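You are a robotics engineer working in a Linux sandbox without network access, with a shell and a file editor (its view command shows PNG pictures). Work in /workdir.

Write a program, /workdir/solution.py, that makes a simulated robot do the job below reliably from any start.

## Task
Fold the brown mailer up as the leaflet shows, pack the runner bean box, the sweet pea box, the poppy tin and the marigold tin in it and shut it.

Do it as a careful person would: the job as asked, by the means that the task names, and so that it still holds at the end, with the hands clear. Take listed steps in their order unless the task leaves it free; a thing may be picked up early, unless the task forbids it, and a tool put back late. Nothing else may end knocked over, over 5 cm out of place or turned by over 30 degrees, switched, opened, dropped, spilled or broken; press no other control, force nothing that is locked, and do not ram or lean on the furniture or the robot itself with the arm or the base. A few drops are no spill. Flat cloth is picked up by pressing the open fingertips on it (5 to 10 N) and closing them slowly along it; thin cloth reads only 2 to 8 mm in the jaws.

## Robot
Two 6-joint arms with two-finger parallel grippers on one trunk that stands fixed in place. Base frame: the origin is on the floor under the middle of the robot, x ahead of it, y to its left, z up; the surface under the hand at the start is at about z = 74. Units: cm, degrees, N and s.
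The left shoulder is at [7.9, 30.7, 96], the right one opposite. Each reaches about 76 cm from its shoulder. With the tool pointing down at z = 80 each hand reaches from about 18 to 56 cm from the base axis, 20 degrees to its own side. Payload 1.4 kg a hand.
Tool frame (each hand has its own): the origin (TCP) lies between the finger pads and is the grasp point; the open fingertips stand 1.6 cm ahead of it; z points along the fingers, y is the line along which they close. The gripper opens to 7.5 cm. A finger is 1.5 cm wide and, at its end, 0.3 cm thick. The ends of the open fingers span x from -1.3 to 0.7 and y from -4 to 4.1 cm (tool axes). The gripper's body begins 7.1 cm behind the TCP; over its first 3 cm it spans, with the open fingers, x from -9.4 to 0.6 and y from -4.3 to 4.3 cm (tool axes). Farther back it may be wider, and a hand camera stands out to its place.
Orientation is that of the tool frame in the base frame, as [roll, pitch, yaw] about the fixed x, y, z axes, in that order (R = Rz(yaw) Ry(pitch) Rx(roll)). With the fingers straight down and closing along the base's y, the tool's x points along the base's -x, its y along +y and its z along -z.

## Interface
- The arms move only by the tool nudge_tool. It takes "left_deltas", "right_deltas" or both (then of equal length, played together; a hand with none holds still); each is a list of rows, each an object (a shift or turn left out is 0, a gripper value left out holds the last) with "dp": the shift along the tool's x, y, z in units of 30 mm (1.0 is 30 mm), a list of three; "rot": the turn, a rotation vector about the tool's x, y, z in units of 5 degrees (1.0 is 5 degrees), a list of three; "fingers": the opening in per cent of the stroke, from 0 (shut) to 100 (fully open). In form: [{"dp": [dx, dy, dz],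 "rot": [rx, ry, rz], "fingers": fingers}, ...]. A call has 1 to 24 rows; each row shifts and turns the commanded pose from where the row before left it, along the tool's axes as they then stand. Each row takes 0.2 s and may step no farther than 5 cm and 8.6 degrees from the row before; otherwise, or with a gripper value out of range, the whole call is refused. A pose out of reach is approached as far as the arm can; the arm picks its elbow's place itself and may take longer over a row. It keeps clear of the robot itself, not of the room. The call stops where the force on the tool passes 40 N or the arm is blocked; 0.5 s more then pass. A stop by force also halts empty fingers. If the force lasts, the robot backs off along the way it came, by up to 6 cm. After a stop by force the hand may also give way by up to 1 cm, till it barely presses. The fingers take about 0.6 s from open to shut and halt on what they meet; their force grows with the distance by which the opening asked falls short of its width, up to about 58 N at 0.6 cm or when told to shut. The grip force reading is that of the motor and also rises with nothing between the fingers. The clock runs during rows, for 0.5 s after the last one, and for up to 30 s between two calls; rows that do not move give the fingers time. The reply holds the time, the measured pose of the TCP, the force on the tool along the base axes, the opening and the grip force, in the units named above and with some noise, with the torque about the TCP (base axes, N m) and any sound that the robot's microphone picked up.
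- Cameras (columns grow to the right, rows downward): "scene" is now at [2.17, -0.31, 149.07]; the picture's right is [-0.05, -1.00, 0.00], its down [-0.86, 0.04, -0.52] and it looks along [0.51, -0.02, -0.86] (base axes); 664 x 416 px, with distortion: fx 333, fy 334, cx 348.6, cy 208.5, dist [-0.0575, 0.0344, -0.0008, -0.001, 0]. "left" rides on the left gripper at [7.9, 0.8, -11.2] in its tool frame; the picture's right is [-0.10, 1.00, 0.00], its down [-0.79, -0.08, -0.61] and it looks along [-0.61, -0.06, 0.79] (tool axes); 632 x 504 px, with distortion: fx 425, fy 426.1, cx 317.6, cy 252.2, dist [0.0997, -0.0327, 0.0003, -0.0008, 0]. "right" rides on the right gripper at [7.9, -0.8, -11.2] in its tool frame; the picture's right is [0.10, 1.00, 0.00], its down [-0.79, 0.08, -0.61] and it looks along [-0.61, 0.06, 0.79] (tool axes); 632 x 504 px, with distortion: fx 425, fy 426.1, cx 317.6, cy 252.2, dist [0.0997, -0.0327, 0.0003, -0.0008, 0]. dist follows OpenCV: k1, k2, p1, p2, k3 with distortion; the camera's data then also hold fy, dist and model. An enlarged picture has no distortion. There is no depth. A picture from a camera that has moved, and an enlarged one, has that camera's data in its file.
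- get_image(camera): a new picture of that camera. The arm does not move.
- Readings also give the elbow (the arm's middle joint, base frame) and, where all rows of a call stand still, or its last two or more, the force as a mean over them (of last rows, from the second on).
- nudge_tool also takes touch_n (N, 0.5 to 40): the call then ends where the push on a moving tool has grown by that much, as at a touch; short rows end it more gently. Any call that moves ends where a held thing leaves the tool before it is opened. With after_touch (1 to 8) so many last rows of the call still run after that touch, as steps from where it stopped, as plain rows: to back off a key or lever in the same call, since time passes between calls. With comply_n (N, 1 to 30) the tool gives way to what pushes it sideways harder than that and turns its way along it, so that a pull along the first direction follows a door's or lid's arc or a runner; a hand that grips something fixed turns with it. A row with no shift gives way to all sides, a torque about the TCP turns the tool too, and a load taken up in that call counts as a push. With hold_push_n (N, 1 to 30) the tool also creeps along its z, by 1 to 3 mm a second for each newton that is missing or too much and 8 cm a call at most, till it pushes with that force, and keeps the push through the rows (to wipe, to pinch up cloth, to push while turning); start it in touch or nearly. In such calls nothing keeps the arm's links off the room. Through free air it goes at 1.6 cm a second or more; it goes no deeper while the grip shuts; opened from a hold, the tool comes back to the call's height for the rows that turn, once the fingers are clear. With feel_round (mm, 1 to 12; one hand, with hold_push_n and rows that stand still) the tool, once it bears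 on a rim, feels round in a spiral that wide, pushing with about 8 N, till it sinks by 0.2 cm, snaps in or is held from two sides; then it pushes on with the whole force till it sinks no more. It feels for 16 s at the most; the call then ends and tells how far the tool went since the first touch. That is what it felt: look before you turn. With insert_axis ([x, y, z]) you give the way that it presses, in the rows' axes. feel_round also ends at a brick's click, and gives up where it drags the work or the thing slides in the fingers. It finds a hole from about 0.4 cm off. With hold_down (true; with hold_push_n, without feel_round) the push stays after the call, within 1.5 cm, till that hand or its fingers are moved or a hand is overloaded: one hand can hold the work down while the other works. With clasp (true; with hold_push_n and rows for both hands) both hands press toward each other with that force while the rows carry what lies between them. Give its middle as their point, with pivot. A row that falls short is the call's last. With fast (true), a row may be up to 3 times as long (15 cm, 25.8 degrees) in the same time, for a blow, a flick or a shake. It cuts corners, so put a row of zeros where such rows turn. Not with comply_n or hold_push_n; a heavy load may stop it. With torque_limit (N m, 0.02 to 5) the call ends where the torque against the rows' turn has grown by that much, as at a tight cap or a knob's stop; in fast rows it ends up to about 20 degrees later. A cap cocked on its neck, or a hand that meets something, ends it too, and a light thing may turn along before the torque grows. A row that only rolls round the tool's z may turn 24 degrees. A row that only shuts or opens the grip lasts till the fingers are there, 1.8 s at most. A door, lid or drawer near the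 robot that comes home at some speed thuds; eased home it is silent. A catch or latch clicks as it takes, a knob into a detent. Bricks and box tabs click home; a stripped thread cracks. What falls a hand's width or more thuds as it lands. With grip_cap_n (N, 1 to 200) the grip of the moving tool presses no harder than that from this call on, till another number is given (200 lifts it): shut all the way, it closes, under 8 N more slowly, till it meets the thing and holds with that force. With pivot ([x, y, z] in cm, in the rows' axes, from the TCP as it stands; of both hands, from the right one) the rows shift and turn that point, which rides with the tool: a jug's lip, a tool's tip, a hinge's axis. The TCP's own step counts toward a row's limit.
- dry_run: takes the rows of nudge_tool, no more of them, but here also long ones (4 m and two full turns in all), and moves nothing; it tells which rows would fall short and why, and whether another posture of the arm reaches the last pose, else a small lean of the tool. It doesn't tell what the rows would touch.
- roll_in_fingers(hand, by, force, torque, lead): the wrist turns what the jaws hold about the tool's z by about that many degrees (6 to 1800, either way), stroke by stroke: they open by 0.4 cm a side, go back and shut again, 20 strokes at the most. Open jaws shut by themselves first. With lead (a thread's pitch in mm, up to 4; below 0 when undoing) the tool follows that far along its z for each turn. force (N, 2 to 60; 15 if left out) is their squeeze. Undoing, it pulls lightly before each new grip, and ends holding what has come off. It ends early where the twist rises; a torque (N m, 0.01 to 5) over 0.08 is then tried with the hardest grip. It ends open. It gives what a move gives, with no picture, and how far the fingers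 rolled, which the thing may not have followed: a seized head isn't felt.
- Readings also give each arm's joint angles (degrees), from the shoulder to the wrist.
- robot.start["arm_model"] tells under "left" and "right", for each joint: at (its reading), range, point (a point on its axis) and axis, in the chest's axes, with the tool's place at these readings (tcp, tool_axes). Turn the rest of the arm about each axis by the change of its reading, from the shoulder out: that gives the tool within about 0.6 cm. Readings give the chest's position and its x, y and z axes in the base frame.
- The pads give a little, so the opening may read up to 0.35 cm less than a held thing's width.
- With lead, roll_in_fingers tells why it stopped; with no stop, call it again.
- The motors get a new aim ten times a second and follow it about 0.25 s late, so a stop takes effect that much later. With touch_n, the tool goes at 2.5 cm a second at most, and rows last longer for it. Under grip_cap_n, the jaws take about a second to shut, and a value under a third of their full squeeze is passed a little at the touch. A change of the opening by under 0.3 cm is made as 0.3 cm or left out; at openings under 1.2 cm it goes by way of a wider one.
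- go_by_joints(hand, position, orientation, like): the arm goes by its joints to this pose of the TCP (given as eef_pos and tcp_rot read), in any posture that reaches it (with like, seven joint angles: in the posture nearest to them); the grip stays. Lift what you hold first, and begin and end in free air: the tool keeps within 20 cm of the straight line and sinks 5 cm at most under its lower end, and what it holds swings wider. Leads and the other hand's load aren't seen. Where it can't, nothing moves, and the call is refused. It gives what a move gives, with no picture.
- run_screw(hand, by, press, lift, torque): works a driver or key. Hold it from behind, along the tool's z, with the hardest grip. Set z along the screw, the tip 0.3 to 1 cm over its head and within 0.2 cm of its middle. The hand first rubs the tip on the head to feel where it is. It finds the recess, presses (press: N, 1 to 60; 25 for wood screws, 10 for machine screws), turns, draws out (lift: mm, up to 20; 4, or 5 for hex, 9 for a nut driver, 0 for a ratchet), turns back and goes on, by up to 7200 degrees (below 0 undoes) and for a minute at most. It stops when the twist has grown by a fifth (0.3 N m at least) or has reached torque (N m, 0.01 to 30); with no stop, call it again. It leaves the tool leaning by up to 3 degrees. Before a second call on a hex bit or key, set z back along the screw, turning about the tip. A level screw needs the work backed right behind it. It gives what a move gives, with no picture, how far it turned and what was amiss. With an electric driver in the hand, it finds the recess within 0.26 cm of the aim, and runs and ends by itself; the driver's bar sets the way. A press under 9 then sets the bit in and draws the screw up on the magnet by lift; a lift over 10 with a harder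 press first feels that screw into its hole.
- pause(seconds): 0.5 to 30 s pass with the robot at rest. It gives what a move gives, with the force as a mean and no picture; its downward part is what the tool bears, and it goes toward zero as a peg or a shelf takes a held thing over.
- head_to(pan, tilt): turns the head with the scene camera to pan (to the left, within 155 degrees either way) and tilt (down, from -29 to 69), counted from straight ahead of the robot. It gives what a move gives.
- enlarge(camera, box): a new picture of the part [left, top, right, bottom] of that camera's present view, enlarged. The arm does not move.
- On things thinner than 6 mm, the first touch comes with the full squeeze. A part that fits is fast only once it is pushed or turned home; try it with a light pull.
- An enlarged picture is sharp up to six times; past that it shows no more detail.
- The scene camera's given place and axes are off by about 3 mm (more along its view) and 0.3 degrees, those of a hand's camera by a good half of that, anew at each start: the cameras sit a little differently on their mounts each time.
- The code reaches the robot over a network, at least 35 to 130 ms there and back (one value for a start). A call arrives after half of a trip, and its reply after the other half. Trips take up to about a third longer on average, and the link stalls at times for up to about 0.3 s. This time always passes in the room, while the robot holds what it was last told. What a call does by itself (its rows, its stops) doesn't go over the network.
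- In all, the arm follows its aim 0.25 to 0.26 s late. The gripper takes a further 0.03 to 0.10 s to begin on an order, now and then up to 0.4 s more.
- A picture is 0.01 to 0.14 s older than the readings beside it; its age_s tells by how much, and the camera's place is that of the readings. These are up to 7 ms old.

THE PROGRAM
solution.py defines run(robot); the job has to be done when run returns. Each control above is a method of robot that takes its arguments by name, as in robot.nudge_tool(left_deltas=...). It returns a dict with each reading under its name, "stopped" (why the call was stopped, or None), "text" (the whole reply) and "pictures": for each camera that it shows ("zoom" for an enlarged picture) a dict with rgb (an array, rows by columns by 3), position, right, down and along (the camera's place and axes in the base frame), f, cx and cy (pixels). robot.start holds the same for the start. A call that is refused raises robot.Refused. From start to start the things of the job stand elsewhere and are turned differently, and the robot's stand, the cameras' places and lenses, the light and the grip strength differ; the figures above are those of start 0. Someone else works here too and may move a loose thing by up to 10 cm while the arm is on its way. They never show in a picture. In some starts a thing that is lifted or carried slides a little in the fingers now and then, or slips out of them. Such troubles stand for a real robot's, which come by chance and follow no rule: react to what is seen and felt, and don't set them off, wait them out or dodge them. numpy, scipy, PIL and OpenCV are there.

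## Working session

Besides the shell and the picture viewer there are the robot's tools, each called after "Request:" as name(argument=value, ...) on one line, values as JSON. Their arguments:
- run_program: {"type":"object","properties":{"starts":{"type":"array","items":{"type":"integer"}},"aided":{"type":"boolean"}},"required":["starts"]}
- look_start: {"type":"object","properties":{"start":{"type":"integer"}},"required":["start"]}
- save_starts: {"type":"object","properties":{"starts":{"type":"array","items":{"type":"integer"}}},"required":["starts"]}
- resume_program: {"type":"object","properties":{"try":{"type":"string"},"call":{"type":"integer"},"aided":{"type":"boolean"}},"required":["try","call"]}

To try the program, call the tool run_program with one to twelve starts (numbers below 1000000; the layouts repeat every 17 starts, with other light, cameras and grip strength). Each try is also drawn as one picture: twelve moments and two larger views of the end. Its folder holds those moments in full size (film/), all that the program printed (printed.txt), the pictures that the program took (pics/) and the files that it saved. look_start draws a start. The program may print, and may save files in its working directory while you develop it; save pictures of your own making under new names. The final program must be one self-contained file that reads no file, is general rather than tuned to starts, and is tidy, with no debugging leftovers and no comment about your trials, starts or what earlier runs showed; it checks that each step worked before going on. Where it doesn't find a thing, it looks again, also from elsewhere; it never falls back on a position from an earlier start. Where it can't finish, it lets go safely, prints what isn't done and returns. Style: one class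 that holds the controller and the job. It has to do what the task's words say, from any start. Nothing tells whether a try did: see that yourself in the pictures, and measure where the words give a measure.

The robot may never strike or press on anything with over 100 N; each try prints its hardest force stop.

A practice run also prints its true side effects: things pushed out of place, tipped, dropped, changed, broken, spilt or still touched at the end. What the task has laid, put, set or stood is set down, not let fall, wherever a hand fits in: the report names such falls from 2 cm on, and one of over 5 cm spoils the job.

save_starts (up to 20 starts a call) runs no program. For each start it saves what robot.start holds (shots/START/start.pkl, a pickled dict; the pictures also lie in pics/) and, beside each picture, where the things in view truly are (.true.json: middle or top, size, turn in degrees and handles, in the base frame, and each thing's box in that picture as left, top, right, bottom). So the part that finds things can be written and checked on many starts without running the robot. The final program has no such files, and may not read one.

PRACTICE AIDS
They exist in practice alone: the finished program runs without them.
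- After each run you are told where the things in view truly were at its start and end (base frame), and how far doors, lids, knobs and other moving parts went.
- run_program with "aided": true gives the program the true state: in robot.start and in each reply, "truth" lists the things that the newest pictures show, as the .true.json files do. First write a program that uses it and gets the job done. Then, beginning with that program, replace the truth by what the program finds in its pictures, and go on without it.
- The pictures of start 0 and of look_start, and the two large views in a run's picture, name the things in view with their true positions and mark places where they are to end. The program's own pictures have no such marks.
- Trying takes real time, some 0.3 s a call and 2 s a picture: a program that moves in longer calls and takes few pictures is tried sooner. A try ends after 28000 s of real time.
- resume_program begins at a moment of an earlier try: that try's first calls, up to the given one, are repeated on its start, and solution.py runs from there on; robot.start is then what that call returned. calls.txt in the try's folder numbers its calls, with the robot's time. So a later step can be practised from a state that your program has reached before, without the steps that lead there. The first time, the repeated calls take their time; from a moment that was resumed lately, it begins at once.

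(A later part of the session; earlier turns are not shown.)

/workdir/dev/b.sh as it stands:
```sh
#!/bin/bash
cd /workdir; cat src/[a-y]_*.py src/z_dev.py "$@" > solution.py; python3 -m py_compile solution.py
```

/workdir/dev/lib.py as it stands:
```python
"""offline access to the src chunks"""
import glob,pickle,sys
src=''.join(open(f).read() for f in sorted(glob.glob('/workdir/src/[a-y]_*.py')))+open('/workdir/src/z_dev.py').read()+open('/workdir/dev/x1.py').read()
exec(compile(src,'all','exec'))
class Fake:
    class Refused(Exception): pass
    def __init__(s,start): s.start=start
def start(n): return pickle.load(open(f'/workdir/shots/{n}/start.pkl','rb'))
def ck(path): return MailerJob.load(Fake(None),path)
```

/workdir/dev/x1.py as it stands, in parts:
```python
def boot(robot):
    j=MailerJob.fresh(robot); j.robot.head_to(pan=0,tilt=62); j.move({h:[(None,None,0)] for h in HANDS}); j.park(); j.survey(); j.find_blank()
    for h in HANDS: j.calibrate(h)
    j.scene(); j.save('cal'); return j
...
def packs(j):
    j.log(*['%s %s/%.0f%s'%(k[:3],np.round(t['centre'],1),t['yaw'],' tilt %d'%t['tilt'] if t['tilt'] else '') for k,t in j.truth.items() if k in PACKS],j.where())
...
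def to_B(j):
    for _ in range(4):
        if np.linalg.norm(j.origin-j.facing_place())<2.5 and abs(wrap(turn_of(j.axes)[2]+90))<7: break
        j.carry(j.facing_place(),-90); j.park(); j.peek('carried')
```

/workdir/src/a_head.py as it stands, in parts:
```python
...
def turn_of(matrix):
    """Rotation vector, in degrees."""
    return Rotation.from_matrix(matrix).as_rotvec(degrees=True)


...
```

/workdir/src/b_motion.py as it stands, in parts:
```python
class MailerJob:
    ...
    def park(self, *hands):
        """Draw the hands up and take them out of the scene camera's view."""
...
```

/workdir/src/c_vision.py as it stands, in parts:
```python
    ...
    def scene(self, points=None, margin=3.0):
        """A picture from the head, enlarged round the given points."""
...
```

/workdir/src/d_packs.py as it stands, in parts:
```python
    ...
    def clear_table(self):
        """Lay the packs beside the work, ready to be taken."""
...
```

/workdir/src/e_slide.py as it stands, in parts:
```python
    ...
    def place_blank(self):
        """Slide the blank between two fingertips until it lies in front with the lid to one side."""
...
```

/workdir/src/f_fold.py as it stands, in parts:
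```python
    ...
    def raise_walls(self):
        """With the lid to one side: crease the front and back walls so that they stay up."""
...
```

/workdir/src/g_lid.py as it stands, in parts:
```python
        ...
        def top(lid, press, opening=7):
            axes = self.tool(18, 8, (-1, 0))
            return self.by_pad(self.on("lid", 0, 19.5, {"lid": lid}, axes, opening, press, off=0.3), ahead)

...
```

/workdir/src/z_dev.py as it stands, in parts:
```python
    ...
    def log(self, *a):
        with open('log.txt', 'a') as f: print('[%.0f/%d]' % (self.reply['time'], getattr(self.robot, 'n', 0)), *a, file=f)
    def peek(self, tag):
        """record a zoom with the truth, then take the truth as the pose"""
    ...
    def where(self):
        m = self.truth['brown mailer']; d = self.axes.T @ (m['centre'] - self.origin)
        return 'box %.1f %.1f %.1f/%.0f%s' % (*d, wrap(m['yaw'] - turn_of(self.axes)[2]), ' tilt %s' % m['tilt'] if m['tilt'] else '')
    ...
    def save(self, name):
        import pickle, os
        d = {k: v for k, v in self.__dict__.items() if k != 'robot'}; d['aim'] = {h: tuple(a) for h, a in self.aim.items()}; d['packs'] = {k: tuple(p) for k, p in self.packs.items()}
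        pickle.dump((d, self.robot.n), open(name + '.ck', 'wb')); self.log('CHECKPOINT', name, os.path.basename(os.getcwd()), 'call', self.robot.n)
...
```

```bash
cd /workdir && cat src/e_slide.py src/f_fold.py
```

```text
    # ----- Sliding the flat blank into place -----

    def room_for(self, origin, axes):
        """How far the flat blank, lying so, is from the leaflet, the packs and the table's edge."""
        outline = origin + along_edges(OUTLINE, 1.0)[0] @ axes[:, :2].T
        return min(-depth_in(self.leaflet, outline).max(), self.off_packs(outline),
                   depth_in(self.top, origin + axes @ HUB) - 7)

    def sideways_place(self):
        """Where the hub is to be while the lid points to one side."""
        x = min(max(39, self.top[:, 0].min() + 11), self.leaflet[:, 0].min() - 24.5)
        return vec(x, self.middle, TABLE)

    def out_of_place(self, origin, axes):
        return (np.linalg.norm(origin + axes @ HUB - self.sideways_place())
                + abs(wrap(turn_of(axes)[2], 180)) / 4)

    def in_notches(self, notches, origin, axes, out=0.0):
        """Each hand's waypoint on the table, in its notch or so far out of it."""
        across = axes @ unit(notches[0][0] - notches[1][0])
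        points = {}
        for hand, (place, way) in zip(HANDS, notches):
            foot = origin + axes @ (place + out * way)
            if across[1] < 0.3 or depth_in(self.top, foot) < 1.5:
                return None
            for lean in (0, 15, -15, 28, -28, 40):
                tool = turn(across, -lean) @ frame(-Z, np.cross(Z, across))
                corner = tool @ (0.75 * np.sign(lean), 0, 0)
                if self.reach(hand, foot - corner, tool) is not None:
                    points[hand] = Waypoint(foot - corner, tool, 0, 3 * SIDE[hand] * across - 4 * Z)
                    break
            else:
                return None
        return points

    def plan_slide(self, shunned):
        """The pair of notches, and the poses on the way, that bring the blank nearest its place."""
        hub, yaw = self.origin + self.axes @ HUB, turn_of(self.axes)[2]
        room = min(self.room_for(self.origin, self.axes) - 0.2, 1.5)
        pairs = [(k, (a, b)) for k, (a, b) in enumerate(permutations(NOTCHES, 2))
                 if min(a[1] @ unit(a[0] - b[0]), b[1] @ unit(b[0] - a[0])) > 0.68
                 and np.linalg.norm(a[0] - b[0]) > 20 and self.in_notches((a, b), self.origin, self.axes, 2.2)]
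        plans = []
        for spin, ahead in product((wrap(-yaw), wrap(180 - yaw), 0), (0, -5, 5)):
            poses = []
            for part in np.linspace(0, 1, 9):
                axes = turn(Z, yaw + part * spin)
                origin = hub + part * (self.sideways_place() + ahead * X - hub) - axes @ HUB
                if abs(spin) > 125 or self.room_for(origin, axes) < room:
                    break
                poses.append((origin, axes))
            for k, notches in pairs:
                way, lean = [], 0
                for pose in poses:
                    if not (points := self.in_notches(notches, *pose)):
                        break
                    way.append(points)
                    lean = max(lean, *(1 + point.axes[2, 2] for point in points.values()))
                    plans.append((self.out_of_place(*pose) + 8 * lean + 5 * shunned.count(k), k, notches, way[:]))
        return min((plan for plan in plans if len(plan[3]) > 1), key=lambda plan: plan[0], default=None)

    def place_blank(self):
        """Slide the blank between two fingertips until it lies in front with the lid to one side."""
        shunned = []
        for _ in range(9):
            before = self.out_of_place(self.origin, self.axes)
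            if before < 3.5 and self.room_for(self.origin, self.axes) > 0.7:
                return
            if not (plan := self.plan_slide(shunned)):
                break
            cost, k, notches, way = plan
            self.log("slide %.1f -> %.1f" % (before, cost), [n[0][:2] for n in notches], len(way),
                     [round(np.degrees(np.arccos(-p.axes[2, 2].clip(-1, 1)))) for w in (way[0], way[-1]) for p in w.values()])
            start = self.in_notches(notches, self.origin, self.axes, 2.2)
            if self.move({hand: self.way_to(hand, point.tip + 7 * Z, point.axes, 0)
                          + [(point.tip + Z, None), point._replace(push=-4 * Z)] for hand, point in start.items()}):
                self.move({hand: [points[hand] for points in way] for hand in HANDS}, step=1.3, swing=5)
            self.move({hand: [(self.aim[hand].tip + 1.5 * Z, None)] for hand in HANDS}, step=0.5)
            self.park()
            self.find_blank()
            if self.out_of_place(self.origin, self.axes) > before - 2:
                shunned.append(k)
        raise Unfinished("the flat mailer could not be slid into place")
    # ----- Folding -----

    def tool(self, toward_u, toward_v, camera_side=(0, -1)):
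        """Tool axes with the fingers down, but tilted by these angles toward +u and +v."""
        slope = np.tan(np.radians([toward_u, toward_v]))
        return self.axes @ frame(np.r_[slope, -1], vec(*camera_side, 0))

    def on(self, panel, u, v, angles, axes=None, opening=None, press=0.0, shove=0.0, off=0.4):
        """A waypoint on a panel's outer face, at the place that is (u, v) in the flat blank.

        The panel is pressed the way that it folds, and shoved toward its crease.
        """
        rotation, shift = folded({**self.angles, **angles})[panel]
        push = rotation @ np.r_[-shove * vec(*PANELS[panel].way), press]
        return Waypoint(self.at(*(rotation @ vec(u, v, -off) + shift)), axes, opening, self.axes @ push)

    @staticmethod
    def by_pad(point, outward):
        """The same waypoint for the pad of one open finger: the one on the outward side."""
        across = point.axes[:, 1] * np.sign(point.axes[:, 1] @ outward)
        return point._replace(tip=point.tip - across * point.opening / 2)

    def pinning(self, u, v, axes, force):
        """Waypoints that come down on flat card and pin it to the table."""
        return [(self.at(u, v, 1.6), axes, 0), (self.at(u, v, 0.5), axes, 0, -force * Z)]

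    def raise_walls(self):
        """With the lid to one side: crease the front and back walls so that they stay up."""
        rear, fore = HANDS if self.axes[1, 1] > 0 else HANDS[::-1]
        near = -np.sign(self.axes[0, 0])
        u, outward = 3 * near * (1 if self.origin[0] > 35.5 else -1), -self.axes[:, 1]

        def lean(angle):
            return self.tool(0, angle, (near, 0))

        def swung(angle, radius):
            return self.at(u, 5.65 - radius * cos(angle), radius * sin(angle))

        def edge(angle, radius=17.1, lift=0.0, shove=0.0):
            push = self.axes @ turn(X, -angle) @ vec(0, shove, lift)
            return self.by_pad(Waypoint(swung(angle, radius), lean(8), 7.5, push), outward)

        # The floor swings up about the back crease, by the friction of a pad on the front edge.
        self.go({rear: [(self.at(u, 7.5, 8), lean(-50), 0)] + self.pinning(u, 7.5, lean(-50), 12),
                 fore: [edge(25, 20), edge(5, 18.3), edge(0, 18, -3)]})
        self.go({fore: [edge(0, 17.1, -3, 7)]}, step=1)
        self.go({fore: [edge(a, 17.1, 2.5, 7) for a in (5, 12, 22, 32, 45, 58, 70, 80)]}, step=2)
        self.go({fore: [edge(68, shove=5), edge(55, shove=4), edge(45), edge(36, 18.8),
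                        edge(26, 25)]}, step=2.5)
        self.st("rocked")
        # It comes down again with the front wall on a finger, which then folds that wall over.
        self.go({fore: [(self.at(u, -15, 10), lean(8), 0), (self.at(u, -15, 3), lean(54)),
                        (self.at(u, -13, 1), None), (self.at(u, -9.3, 0.7), None)],
                 rear: [(self.at(u, 7.5, 0.5), None), (self.at(u, 7, 3), lean(-34)),
                        (self.at(u, 2.5, 5), None)]})
        self.go({rear: [(swung(a, 5.4), None) for a in (42, 22, 7)]
                 + [(self.at(u, 0, 0.5), None, 0, -18 * Z)]}, step=1)
        self.go({fore: [self.on("front", u, -10.15, {"front": a}, lean(54 + a / 12), press=6.5)
                        for a in (15, 30, 50, 70, 90, 110, 125, 138)]}, step=1.5)
        self.go({fore: [self.on("front", u, -10.15, {"front": 139}, press=9, shove=5)]})
        self.st("front over", fore)
        # The folded front wall pins the mailer while the other hand goes round behind the lid.
        self.go({rear: [(self.at(u, 0.3, 0.5), None), (self.at(u, 4, 6), None),
                        (self.at(u, 14, 17), None), (self.at(u, 27, 17), None),
                        (self.at(u, 27, 8), lean(-50)), (self.at(u, 25, 2.5), lean(-56)),
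                        (self.at(u, 15, 2.2), None)]})
        self.go({rear: [(self.at(u, 11, 2.6), None)]
                 + [self.on("back", u, 11.4, {"back": a}, press=min(a / 20, 5.5))
                    for a in (50, 75, 100, 120, 132, 142)]}, step=2)
        self.st("back over", rear)
        self.go({fore: [self.on("front", u, -10.15, {"front": 148}, press=14, shove=6)],
                 rear: [self.on("back", u, 11.4, {"back": 146}, press=8)]}, step=1)
        self.st("pressed", rear, fore)
        for _ in range(2):
            self.robot.pause(seconds=22)
        self.go({rear: [self.on("back", u, 11.4, {"back": a}, off=0.5) for a in (135, 110, 85, 55)]
                 + [(self.at(u, 17, 5), lean(-50))]}, step=1.5)
        self.st("back free", rear)
        self.go({fore: [self.on("front", u, -10.15, {"front": a}, lean(54 + a / 12), off=0.5)
                        for a in (135, 110, 80, 55)] + [(self.at(u, -14, 6), lean(40))]}, step=2)
        self.st("walls")

    def carry_plans(self, origin, yaw):
        """Ways to take the mailer by its front wall toward a pose; the farthest going first."""
        spin = wrap(yaw - turn_of(self.axes)[2])
        wall, _ = folded(self.angles)["front"]
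        plans = []
        for hand, u, side, lean in product(HANDS, (-6, -3, 3, 6), (1, -1), (-25, 0, 25)):
            if (self.chain[hand]["point"][0] - self.origin) @ self.axes[:, 1] > -5:
                continue
            axes = self.axes @ wall @ turn(Z, lean) @ frame(Y, side * X)
            tip = self.on("front", u, -8.6, {}, off=0).tip
            way, angles = [], self.reach(hand, tip - 3 * axes[:, 2], axes)
            for part in np.linspace(0, 1, 9):
                swing = turn(Z, part * spin)
                pose = (self.origin + part * (origin - self.origin) + swing @ (tip - self.origin),
                        swing @ axes)
                if angles is None or (angles := self.reach(hand, *pose, angles)) is None:
                    break
                way.append(Waypoint(*pose))
            across = (way[0].tip[1] * SIDE[hand] if way else 0)
            plans.append((len(way) - 0.02 * (abs(u) + abs(lean) / 5 + across), hand, way))
        return sorted(plans, key=lambda plan: -plan[0])

    def carry(self, origin, yaw):
        _, hand, way = self.carry_plans(origin, yaw)[0]
        first, last = way[0], way[-1]
        self.log("carry", hand, len(way))
        self.go({hand: self.way_to(hand, first.tip - 7 * first.axes[:, 2], first.axes, 4) + [first]})
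        self.go({hand: [(None, None, 0)]}, grip_cap_n=20)
        self.go({hand: [(point.tip + 0.4 * Z, point.axes) for point in way] + [last]}, step=2, swing=5)
        self.go({hand: [(None, None, 3), (None, None, 3), (last.tip - 7 * last.axes[:, 2], None)]},
                grip_cap_n=200)
        self.park(hand)

    def facing_place(self):
        """Where the mailer is to stand while its front wall faces the robot."""
        x = min(max(41, self.top[:, 0].min() + 8), self.leaflet[:, 0].min() - 18)
        return vec(x, self.middle, TABLE)

    def pin_floor(self, hand, u, force=16):
        """Reach into the mailer and pin its floor."""
        axes = self.tool(-30 * SIDE[hand], 27)
        self.go({hand: self.way_to(hand, self.at(u, -0.7, 1.6) - 10 * axes[:, 2], axes, 0)
                 + self.pinning(u, -0.7, axes, force)})

    def unpin(self, hand):
        tip, axes = self.aim[hand][:2]
        self.go({hand: [(tip, axes), (tip - 12 * axes[:, 2], axes)]})

    def fold_ears(self, hand):
        """Bend both ears of one side well past square, so that they stay turned in."""
        side = SIDE[hand]
        # The ear's angle, and how far the hand leans out and toward the robot there.
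        leans = {"back": ([0, 60, 90, 145], [50, 45, 40, 25], [0, 15, 28, 38]),
                 "front": ([0, 60, 90, 145], [15, 30, 35, 38], [32, 20, 10, 0])}
        for ear, v, most in (("back", 7.8, 157), ("front", -7.8, 144)):
            name, (stages, out, back) = f"{hand} {ear} ear", leans[ear]

            def behind(angle, press=0.0, u=13.8):
                axes = self.tool(-side * np.interp(angle, stages, out), np.interp(angle, stages, back))
                return self.on(name, side * u, v, {name: angle}, axes, 0, press)

            first = behind(-22, u=19) if ear == "back" else behind(-25)
            self.go({hand: self.way_to(hand, first.tip + 8 * Z, first.axes, 0) + [first, behind(-25)]})
            self.go({hand: [behind(a, min(a / 10, 2.3)) for a in (0, 25, 50, 75, 100, 120, 140, most)]}, step=1.5)
            self.robot.pause(seconds=12)
            self.st(name, hand)
            self.go({hand: [behind(a) for a in (135, 115, 95, 65)]}, step=1)
            self.go({hand: [(self.at(side * 16, np.sign(v) * 3, 7), None)]})
            self.st("free")

    def square_walls(self, hand):
        """Nudge the back and front walls upright, from where folding the ears has left them."""
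        side = SIDE[hand]

        def back(angle, press=0.0, u=8.3):
            return self.on("back", side * u, 9.4, {"back": angle}, self.tool(-62 * side, -6), 0, press, off=0.9)

        def front(angle, press=0.0):
            return self.on("front", side * 4, -9.6, {"front": angle}, self.tool(-25 * side, 25, (side, -1)), 0, press)

        self.go({hand: self.way_to(hand, self.at(side * 19, 3, 7), back(0).axes, 0) + [back(50, u=16), back(50)]})
        self.go({hand: [back(70), back(92, 3.5)]}, step=1)
        self.st("back square", hand)
        self.go({hand: [back(90), back(70)]}, step=0.5)
        self.go({hand: [back(65, u=16), (self.at(side * 17, -4, 9), front(0).axes), (front(45).tip + 7 * Z, None),
                        front(45)]})
        self.go({hand: [front(70), front(91, 2)]}, step=1)
        self.st("front square", hand)
        self.go({hand: [front(70)]}, step=0.6)
        self.go({hand: [(front(55).tip + 8 * Z, None)]})
        self.st("square")

    def on_inner(self, hand, outer, bend, u, *more, **named):
        """A waypoint on a side's inner wall, with the outer wall up and the two bent so far."""
        angles = {f"{hand} outer": outer, f"{hand} top": bend / 2, f"{hand} inner": bend / 2}
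        return self.on(f"{hand} inner", SIDE[hand] * u, 0, angles, *more, **named)

    def curl_side(self, hand):
        """Bend the end of a side's flat strip up, by the friction of a pad on its edge."""
        side = SIDE[hand]
        axes = self.tool(-12 * side, 3)

        def edge(bend, u=22.1, lift=0.0, shove=0.0):
            return self.by_pad(self.on_inner(hand, 0, bend, u, axes, 3.6, lift, shove, off=0.14),
                               side * self.axes[:, 0])

        self.go({hand: self.way_to(hand, *edge(60, 27)[:3]) + [edge(12, 23.6), edge(0, 23.2, -3)]})
        self.go({hand: [edge(0, 22.1, -2, 8)]}, step=1)
        self.go({hand: [edge(b, 22, 2.5, n) for b, n in ((12, 8), (25, 8), (40, 7), (55, 6), (68, 5))]}, step=1.5)
        self.st("lifted", hand)
        self.go({hand: [edge(55, 22, 0, 2), edge(40), edge(28, 22.7), edge(25, 25)]}, step=1.5)
        self.st("let go", hand)

    def roll_side(self, hand):
        side = SIDE[hand]
        inward = -side * self.axes[:, 0]

        def behind(outer, bend, lean, opening, press=0.0, u=19.8, off=0.2):
            return self.by_pad(self.on_inner(hand, outer, bend, u, self.tool(-side * lean, 22),
                                             opening, press, off=off), inward)

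        low = self.tool(-side * 48, 10)
        self.go({hand: [(self.at(side * 25, 0, 6), None), (self.at(side * 25, 0, 6), low, 0),
                        (self.at(side * 23, 0, 0.9), low), (self.at(side * 20.3, 0, 0.9), low)]})
        self.go({hand: [behind(0, 35, 48, 0, 1), behind(15, 35, 45, 1.5, 2), behind(40, 35, 38, 5, 2),
                        behind(65, 35, 33, 7.5, 2), behind(90, 35, 30, 7.5, 2)]}, step=0.8)
        self.st("up", hand)
        self.go({hand: [behind(90, 60, 30, 7.5, 4), behind(90, 90, 22, 7.5, 3.5, 20.3),
                        behind(90, 115, 14, 7, 3.5, 20.6)]}, step=1)
        self.st("over", hand)
        upright = self.tool(0, 22)
        for gap, w, down in ((4.6, 2.8, 2), (3.2, 1.6, 4), (2.3, 1.1, 4)):
            self.go({hand: [(self.at(side * (10.2 - gap / 2), 0, w), upright, gap, 2 * inward - down * Z)]}, step=0.6)
            self.st("gap %.1f" % gap, hand)
        pinch = Waypoint(self.at(side * 9.6, 0, 1.2), upright, 0, 2 * inward)
        self.go({hand: [pinch, pinch]}, step=0.3)
        self.st("pinched %.2f" % self.gap(hand), hand)
        self.clicks = 0
        self.go({hand: [pinch, pinch]}, grip_cap_n=10)
        for down in (9, 14, 19, 24):
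            self.go({hand: [pinch._replace(push=pinch.push - down * Z)]})
            self.st("down %d clicks %d" % (down, self.clicks), hand)
            if self.clicks >= 2:
                break
        self.go({hand: [pinch, pinch._replace(opening=3), pinch._replace(opening=3)]}, grip_cap_n=200)
        self.go({hand: [(self.at(side * 9.5, -3, 10), None)]})
        self.st("rolled")
```

```bash
cd /workdir && cat src/g_lid.py src/z_dev.py dev/sim.py
```

```text
    # ----- Shutting -----

    def astride(self, hand, panel, u, v, angles, lean, opening, back=0.0):
        """A waypoint with a finger on each face of the flap or a wing, from its outer corner."""
        rotation, _ = folded({**self.angles, **angles})[panel]
        axes = self.axes @ rotation @ turn(Z, -SIDE[hand] * lean) @ frame(-Y, SIDE[hand] * X)
        point = self.on(panel, SIDE[hand] * u, v, angles, axes, opening, off=0)
        return point._replace(tip=point.tip - back * axes[:, 2])

    def crease_flap(self):
        """One hand holds a side wall while the other bends the tuck flap in."""
        def flap(lid, angle, opening=0, back=0.0):
            return self.astride("right", "flap", 2.5, 24.3, {"lid": lid, "flap": angle}, 38, opening, back)

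        lid, angle = self.angles["lid"], self.angles["flap"]
        axes = self.tool(0, 25)
        wall = self.at(-9.75, -1, 3)
        self.go({"left": self.way_to("left", wall - 8 * axes[:, 2], axes, 3.5) + [(wall, axes)],
                 "right": self.way_to("right", *flap(lid, angle, 5, 8)[:3]) + [flap(lid, angle, 5)]})
        self.go({"left": [(None, None, 0)], "right": [(None, None, 0)]})
        self.st("gripped", *HANDS)
        self.go({"right": [flap(-a / 8, a) for a in range(16, 97, 16)]}, swing=6)
        self.st("twisted", *HANDS)
        self.snap("twisted", (0, 3, 12), 16)
        self.robot.pause(seconds=8)
        self.go({"right": [flap(-4, 75), flap(0, 55), flap(0, 52, 3), flap(0, 52, 3, 8)],
                 "left": [(None, None, 0)] * 2 + [(None, None, 3.5), (wall - 8 * axes[:, 2], axes)]}, swing=6)
        self.st("flap free")

    def crease_wings(self):
        """Both hands bend the wings in together, so that the mailer stays where it is."""
        def wing(hand, angle, opening=0, back=0.0):
            return self.astride(hand, f"{hand} wing", 11.7, 17.5, {f"{hand} wing": angle}, 70, opening, back)

        self.go({hand: self.way_to(hand, *wing(hand, 0, 5, 7)[:3]) + [wing(hand, 0, 5), wing(hand, 0)]
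                 for hand in HANDS})
        self.st("wings gripped", *HANDS)
        for hand in HANDS:
            self.go({hand: [wing(hand, angle) for angle in range(15, 121, 15)]}, swing=7.6)
            self.st("twisted", *HANDS)
            self.robot.pause(seconds=10)
            self.go({hand: [wing(hand, angle) for angle in (105, 90, 75, 62)]}, swing=7.6)
        self.go({hand: [wing(hand, 62, 3), wing(hand, 62, 3, 5)] for hand in HANDS})
        self.st("wings free")

        def pinch(*stages):
            ways = {hand: [] for hand in HANDS}
            for hand, (u, opening, push) in product(HANDS, stages):
                point = self.astride(hand, "lid", u, 17, {}, 68, opening)
                ahead = self.axes @ folded(self.angles)["lid"][0][:, 2]
                ways[hand].append(point._replace(tip=point.tip + max(opening / 2 - 0.6, 0.2) * ahead,
                                                 push=-push * SIDE[hand] * self.axes[:, 0]))
            return ways

        self.go(pinch((17, 4.1, 0), (12, 4.1, 0)))
        self.go(pinch((10.2, 4.1, 2), (9, 4, 3)), step=0.8)
        self.st("wings square", *HANDS)
        self.go(pinch((7.5, 3.6, 4), (5.8, 2.8, 2)), step=0.8)
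        self.st("wings over", *HANDS)
        self.go(pinch((5.6, 1.1, 0), (5.6, 1.1, 0)), step=0.8)
        self.st("wings pinched", *HANDS)
        self.snap("pinched", (0, 3, 12), 16)
        self.robot.pause(seconds=12)
        self.go(pinch((5.6, 3.2, 0), (9, 3.2, 0), (15, 3.2, 0)), step=1.5)
        self.st("wings done")

    def tuck(self):
        """One hand stands behind the back wall; the other swings the lid down by its flap."""
        ahead = self.axes[:, 1]

        def flap(lid, angle, press=0.0, opening=5.5, off=0.25):
            axes = self.tool(18, 30, (-1, 0))
            return self.by_pad(self.on("flap", 0, 25.9, {"lid": lid, "flap": angle}, axes, opening, press, off=off), -ahead)

        def top(lid, press, opening=7):
            axes = self.tool(18, 8, (-1, 0))
            return self.by_pad(self.on("lid", 0, 19.5, {"lid": lid}, axes, opening, press, off=0.3), ahead)

        def stop(push=0.0, u=0.5, v=6.7):
            return Waypoint(self.at(u, v, 2.5), self.tool(-58, -7), 0, -push * ahead)

        lid, angle = self.angles["lid"], self.angles["flap"]
        self.go({"right": self.way_to("right", stop(u=15, v=6).tip + 6 * Z, stop().axes, 0) + [stop(u=10, v=7.7), stop(v=7.7), stop()],
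                 "left": self.way_to("left", *flap(lid, angle, off=4)[:3]) + [flap(lid, angle, off=1)]})
        self.st("ready", *HANDS)
        for lid, angle, press, push in ((10, 62, 2, 0), (30, 72, 2.5, 0), (46, 80, 3.5, 1), (53, 98, 6, 3),
                                        (57, 114, 7, 5), (68, 112, 7, 5)):
            self.go({"left": [flap(lid, angle, press)], "right": [stop(push)]}, step=1.2)
            self.st("lid %d %d" % (lid, angle), *HANDS)
        self.snap("tucked", (0, 0, 6), 13)
        self.go({"left": [flap(68, 110, 7, 3.3)]}, step=1)
        self.st("closed", *HANDS)
        self.go({"left": [top(71, 2, 4.5), top(73, 2)], "right": [stop()]}, step=1)
        self.st("taken", *HANDS)
        for force in (3, 8, 14, 20):
            self.go({"left": [top(90, force)]}, step=1)
            self.st("press %d" % force, "left")
        self.go({"left": [top(90, 0), top(50, 0)], "right": [stop(v=7.7), stop(u=10, v=7.7)]}, step=1.5)
        self.st("free")
    # ----- development only -----
    calls = 0
    clicks = 0
    astray = False
    shots = 0
    truth = None
    def log(self, *a):
        with open('log.txt', 'a') as f: print('[%.0f/%d]' % (self.reply['time'], getattr(self.robot, 'n', 0)), *a, file=f)
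    def peek(self, tag):
        """record a zoom with the truth, then take the truth as the pose"""
        import pickle
        self.scene(); prior = (self.origin, self.axes, dict(self.angles)); self.sync(); n = self.robot.n
        p = self.scene([self.at(0, 3, 5)], 22)
        for q in ((-14, 0, 3), (14, 0, 3), (0, 8, 12)): self.scene([self.at(*q)], 6)
        self.sync(); stale = [k for k, t in self.truth.items() if 'now' in t and t['when'] < n]
        m = self.truth['brown mailer']
        self.shots += 1
        pickle.dump(dict(pic=p, prior=prior, origin=self.origin, axes=self.axes, angles=self.angles, stale=stale, tilt=m['tilt'], tag=tag), open('look%02d_%s.pkl' % (self.shots, tag), 'wb'))
        self.log('PEEK', tag, '%.1f %.1f/%.0f' % (*self.origin[:2], m['yaw']), ' '.join('%s:%.0f' % (''.join(w[0] for w in k.split()) if ' ' in k else k, a) for k, a in self.angles.items() if abs(a) > 1.5), 'stale', len(stale), 'tilt %s' % m['tilt'] if m['tilt'] else '')
    def trace(self, deltas):
        self.note(self.reply)
        extra=[l[:110] for l in self.reply['text'].split('\n') if not l.startswith(('time','left_','right_','chest','head','left joints','right joints')) and 'as much as was asked' not in l and 'stops so far' not in l]
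        if extra: self.log('!!', extra)
    def note(self, r):
        if self.truth is None: self.truth = {}
        for t in r.get('truth', []): self.truth[t['name'].replace('brown mailer ', '')] = dict(t, when=self.robot.n)
    def true_angles(self):
        return {''.join(w[0] for w in k.split()): round(t['now']) for k, t in self.truth.items() if 'now' in t and abs(t['now']) > 1.5 and t['when'] >= self.robot.n - 1}
    def show(self, tag, *hands):
        m = self.truth.get('brown mailer', {})
        self.log(tag, *['%s uvw %s lag %s' % (h[0], (self.axes.T @ (self.tip(h)[0] - self.origin)).round(1), (self.axes.T @ self.lag(h)).round(1)) for h in hands], str(self.true_angles()).replace("'", ''), self.where())
    angles = {}
    def st(self, tag, *hands):
        self.log(tag,str(self.true_angles()).replace("'",'').replace(': ',':').replace(', ',' '),*['%s(%.1f %.1f %.1f) F(%.0f %.0f %.0f)'%(h[0],*(self.axes.T@(self.tip(h)[0]-self.origin)),*(self.axes.T@self.reply[h+'_ft_force'])) for h in hands],self.where())
    def sync(self):
        m=self.truth['brown mailer']; self.origin=vec(*m['centre'][:2],TABLE); self.axes=turn(Z,m['yaw']); self.angles=self.truth_angles()
    def truth_angles(self):
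        N={'front wall':'front','back wall':'back','tuck flap':'flap'}
        return {N.get(k,k).replace('lid wing','wing').replace('wall top','top').replace(' wall',''):t['now'] for k,t in self.truth.items() if 'now' in t}
    def where(self):
        m = self.truth['brown mailer']; d = self.axes.T @ (m['centre'] - self.origin)
        return 'box %.1f %.1f %.1f/%.0f%s' % (*d, wrap(m['yaw'] - turn_of(self.axes)[2]), ' tilt %s' % m['tilt'] if m['tilt'] else '')
    def snap(self, name, where=(0, 3, 3), r=16):
        if isinstance(where, str):
            p = self.hand_view(where)
        else:
            p = self.scene([self.at(*where)], r)
        self.shots += 1; cv2.imwrite('s%02d_%s.png' % (self.shots, name), p['rgb'][:, :, ::-1]); return p
    def save(self, name):
        import pickle, os
        d = {k: v for k, v in self.__dict__.items() if k != 'robot'}; d['aim'] = {h: tuple(a) for h, a in self.aim.items()}; d['packs'] = {k: tuple(p) for k, p in self.packs.items()}
        pickle.dump((d, self.robot.n), open(name + '.ck', 'wb')); self.log('CHECKPOINT', name, os.path.basename(os.getcwd()), 'call', self.robot.n)
    @classmethod
    def load(cls, robot, path):
        import pickle
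        d, n = pickle.load(open('/workdir/runs/' + path + '.ck', 'rb')); j = cls.__new__(cls); j.__dict__.update(d); j.robot = Spy(robot, j); j.robot.n = n; j.shots = 0; j.aim = {h: Waypoint(*a) for h, a in j.aim.items()}; j.packs = {k: Pack(*p) for k, p in d.get('packs', {}).items()}; return j
    @classmethod
    def fresh(cls, robot):
        j = cls(robot); j.robot = Spy(robot, j); j.note(robot.start); return j

class Spy:
    def __init__(s, r, j): s.r = r; s.n = 0; s.j = j; s.start = r.start; s.Refused = r.Refused
    def __getattr__(s, k):
        def f(**kw):
            out = getattr(s.r, k)(**kw); s.n += 1; s.j.note(out); return out
        return f
np.set_printoptions(precision=2, suppress=True, linewidth=220)
"""offline clearance checker"""
exec(open('/workdir/dev/lib.py').read())
from scipy.spatial import cKDTree, ConvexHull
def finger_pts(g):
    P=[]
    for z in np.arange(1.6,-7.1,-.4):
        x0=np.interp(-z,[-1.6,1,4,5,8],[-.8,-3,-6,-8.8,-8.8]); t=np.interp(-z,[-1.6,1,3,5,8],[.27,.85,1.5,2.4,2.4])
        for x in np.linspace(x0,.6,int((.6-x0)/.5)+2):
            for y in (0,t):
                P+= [(x,g/2+y,z),(x,-g/2-y,z)]
    return np.array(P)
def boxpts(lo,hi,d=.7):
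    A=[np.linspace(a,b,int((b-a)/d)+2) for a,b in zip(lo,hi)]; G=np.stack(np.meshgrid(*A),-1).reshape(-1,3)
    return G[np.any((G==lo)|(G==hi),axis=1)]
BODY=np.vstack([boxpts(vec(-9.4,-4.3,-9.5),vec(.6,4.3,-7.1)),[(-4.4+2.9*cos(a),2.9*sin(a),z) for a in range(0,360,20) for z in np.arange(-17,-9,.8)],boxpts(vec(-9,-1.6,-11.5),vec(-7,1.6,-9))])
CAM=np.vstack([boxpts(vec(7.1,-2,-13.9),vec(10.3,2,-10.7)),boxpts(vec(-1.5,-.6,-13),vec(7.5,.6,-12))])
def capsule(a,b,r):
    d=unit(b-a); e=unit(np.cross(d,vec(.3,.5,.8))); f=np.cross(d,e)
    return np.array([a+(b-a)*t+r*(e*cos(k)+f*sin(k)) for t in np.linspace(0,1,int(np.linalg.norm(b-a)/1.5)+2) for k in range(0,360,30)])
def hand_parts(j,h,w,g,guess=None):
    tcp=w[0]-w[1]@TIP; q,m=j.inverse(h,tcp,w[1],guess); _,_,pts,ax=j.forward(h,q)
    W=tcp+w[1]@vec(-4.4,0,-16.6); a5=ax[4]*np.sign(ax[4]@(W-pts[3]))
    parts={'finger':tcp+finger_pts(g)@w[1].T,'body':tcp+BODY@w[1].T,'cam':tcp+CAM@w[1].T,
      'wrist':np.vstack([capsule(W+a5*3,W+a5*9,3.3),capsule(pts[3],W,3.3)]),'fore':capsule(pts[2],pts[3],4)}
    return parts,q,m
def panel_dist(j,angles,P):
    out={}; L=(P-j.origin)@j.axes
    for n,(R,t) in folded(angles).items():
        p=(L-t)@R; C=PANELS[n].corners; a=C; b=np.roll(C,-1,0); e=b-a
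        rel=p[:,None,:2]-a; s=np.clip((rel*e).sum(-1)/(e*e).sum(-1),0,1); d=np.linalg.norm(rel-s[...,None]*e,axis=-1).min(1)
        ins=(e[:,0]*rel[...,1]-e[:,1]*rel[...,0]>=0).all(1); d[ins]=0
        dist=np.hypot(d,p[:,2]).min()-.14
        near=ins&(np.abs(p[:,2])<3)
        if dist<.2 and near.any() and p[near,2].min()<0<p[near,2].max(): dist=-min(-p[near,2].min(),p[near,2].max())-.14
        out[n]=dist
    return out
def short(n): return ''.join(w[0] for w in n.split()) if ' ' in n else n
def check(j,ways,angles,tag='',lim=1.0,quiet=False):
    """ways: {hand:(tip,R,gap)}"""
    msg=[]; allp={}
    for h,w in ways.items():
        parts,q,m=hand_parts(j,h,w,w[2] or 0); allp[h]=np.vstack(list(parts.values()))
        s='%s q%s m%.0f'%(h[0],q.round().astype(int),m)
        for k,P in parts.items():
            s+=''.join(' %s/%s %.1f'%(k,short(n),d) for n,d in panel_dist(j,angles,P).items() if d<lim)
            if k!='finger' and P[:,2].min()<TABLE+lim: s+=' %s/table %.1f'%(k,P[:,2].min()-TABLE)
            dp=np.hypot(np.maximum(P[:,0]-15.4,0),np.maximum(np.abs(P[:,2]-89)-1.5,0)).min()
            if dp<2.5: s+=' %s/plate %.1f'%(k,dp)
        msg.append(s)
    if len(allp)==2: msg.append('hands %.1f'%cKDTree(allp['left']).query(allp['right'])[0].min())
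    if not quiet: print(tag,' | '.join(msg))
def draw(j,ways,angles,eye=(-1,-.6,.6),s=11,size=520):
    a=-unit(vec(*eye)); r=unit(np.cross(a,Z+1e-3*X)); d=np.cross(a,r); c=j.at(0,0,8); items=[]
    im=np.full((size,size,3),255,np.uint8); px=lambda P:(np.c_[(P-c)@r,(P-c)@d]*s+size/2).astype(np.int32)
    for n,(R,t) in folded(angles).items():
        P=j.origin+(PANELS[n].corners@R[:,:2].T+t)@j.axes.T; sh=.55+.45*abs((j.axes@R[:,2])@unit(vec(-.4,.3,.8)))
        items.append(((P.mean(0)-c)@a+(50 if P[:,2].max()<74.5 else 0),px(P),(int(110*sh),int(170*sh),int(215*sh))))
    for h,w in ways.items():
        parts,q,m=hand_parts(j,h,w,w[2] or 0); y=(parts['finger']-w[0])@w[1][:,1]; n=len(y)
        for P in (parts['finger'][0::2],parts['finger'][1::2],parts['body'][:len(boxpts(vec(-9.4,-4.3,-9.5),vec(.6,4.3,-7.1)))],parts['body'][-200:],parts['cam'][:120],parts['cam'][-60:],parts['wrist'],parts['fore']):
            items.append(((P.mean(0)-c)@a,cv2.convexHull(px(P))[:,0],(150,110,110) if h=='left' else (110,150,110)))
    for _,p,col in sorted(items,key=lambda i:-i[0]):
        o=im.copy(); cv2.fillPoly(o,[p],col); im=cv2.addWeighted(o,.8,im,.2,0); cv2.polylines(im,[p],True,(0,0,0),1)
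    return im
def sheet(ims,cols=3):
    while len(ims)%cols: ims.append(ims[0]*0)
    cv2.imwrite('/workdir/pics/a.png',np.vstack([np.hstack(ims[i:i+cols]) for i in range(0,len(ims),cols)]))
def job(x,y,yaw):
    j=MailerJob(Fake(start(0))); j.origin=vec(x,y,TABLE); j.axes=turn(Z,yaw); return j
def audit(j,fn,ignore=(),lim=.6,skip=()):
    """run fn with moves only checked: prints worst clearance per go call"""
    import types,inspect
    class R:
        def __getattr__(s,k): return lambda **kw: j.reply
    j.robot=R(); j.st=lambda *a,**k:None; j.snap=j.st; j.log=j.st; j.save=j.st
    Q={}; seen={}
    def move(ways,step=4.0,swing=8.0,**o):
        line=[f.lineno for f in inspect.stack() if f.function not in('move','go')][0]
        rows=j.rows_through(ways,max(step,2.5),swing); worst={}
        def note(k,v,i):
            if k not in worst or v<worst[k][0]: worst[k]=(v,i)
        n=len(next(iter(rows.values())))
        for i in range(n):
            P={}
            for h in HANDS:
                if h in rows:
                    r=rows[h][i]; j.aim[h]=r if r.opening is not None else r._replace(opening=j.aim[h].opening)
                    (tcp,ax),q=j.order_for(h,r.tip,r.axes,np.zeros(3),Q.get(h,vec(0,40,90,30,90,0))); Q[h]=q; j.command[h]=(tcp,ax)
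                r=j.aim[h]; ax=j.command[h][1]
                parts,q,m=hand_parts(j,h,(r.tip,ax),r.opening or 0,Q.get(h)); P[h]=np.vstack(list(parts.values()))
                if h not in rows: continue
                if m<5: note(h[0]+' margin',m,i)
                if q[2]<45: note(h[0]+' elbow',q[2],i)
                for k,p in parts.items():
                    for nme,d in panel_dist(j,j.angles,p).items():
                        if d<lim and not(k=='finger' and any(g in nme for g in ignore)) and not any(g in nme for g in skip): note('%s %s/%s'%(h[0],k,short(nme)),d,i)
                    if p[:,2].min()<TABLE+(lim if k!='finger' else -.2): note('%s %s/table'%(h[0],k),p[:,2].min()-TABLE,i)
                    dp=np.hypot(np.maximum(p[:,0]-15.4,0),np.maximum(np.abs(p[:,2]-89)-1.5,0)).min()
                    if dp<2: note('%s %s/plate'%(h[0],k),dp,i)
            d=cKDTree(P['left']).query(P['right'],distance_upper_bound=4)[0].min()
            if d<2.5: note('hands',d,i)
        worst={k:v for k,v in worst.items() if v[0]<seen.get(k,99)-.3}; seen.update({k:v[0] for k,v in worst.items()})
        if worst: print('  >',src.split('\n')[line-1].strip()[:45],'|',', '.join('%s %.1f@%d/%d'%(k,v,i+1,n) for k,(v,i) in worst.items()))
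        return True
    j.move=move; j.joints=lambda h,pose=None: j.inverse(h,*(pose or j.command[h]),Q.get(h))[0]
    for h in HANDS:
        if j.aim[h].opening is None: j.aim[h]=j.aim[h]._replace(opening=0)
    fn()
def layout(s):
    """job with the true layout of a start"""
    import json
    st_=start(s); j=MailerJob(Fake(st_)); p=st_['pictures']['scene']
    T={t['name']:t for t in json.load(open(glob.glob(f'/workdir/shots/{s}/pics/*scene*.true.json')[0]))['things']}
    lf={0:77,1:78,2:68,3:59,4:67.5,5:74,6:78,7:73,8:73,9:68,10:67,11:83,12:62,13:57.5,14:73,15:67.5,16:72}
    x0=[27,28,18,9.5,18,24,28,23,23,18,17,33,12,8,23,18,22][s]; y0=[-62,-47,-67,-56,-52,-52,-62,-66,-63,-61,-52,-67,-51,-52,-68,-52,-52][s]
    rect=lambda a,b,c,d: np.array([(a,c),(b,c),(b,d),(a,d)],float)
    j.top=rect(max(x0,18.5),x0+70,y0,y0+119); j.leaflet=rect(x0+50,x0+67,y0+35,y0+84); j.middle=(y0+59.5)/2
    for k in PACKS:
        if k in T: j.packs[k]=Pack(vec(*T[k]['centre'][:2],TABLE),turn(Z,T[k]['yaw']),vec(*PACKS[k].size))
    if s==11: j.packs['runner bean box']=Pack(vec(73.7,17.8,TABLE),turn(Z,-89),vec(8.5,5.2,2))
    m=T['brown mailer']; j.origin=vec(*m['centre'][:2],TABLE); j.axes=turn(Z,m['yaw']); return j
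```

```bash
cd /workdir && cat > dev/e33.py <<'EOF'
@guarded
def run(robot):
    j=boot(robot); j.log('table',j.top.min(0),j.top.max(0),'leaflet',j.leaflet.min(0),j.leaflet.max(0))
    j.clear_table(); packs(j); j.scene(); j.save('clear')
    j.place_blank(); j.log('placed',j.origin,turn_of(j.axes)[2],j.where()); j.save('A')
    j.raise_walls(); j.park(); j.peek('walls'); j.save('walls')
    to_B(j); j.save('B')
EOF
dev/b.sh dev/x1.py dev/e33.py
```

```text
(no output)
```

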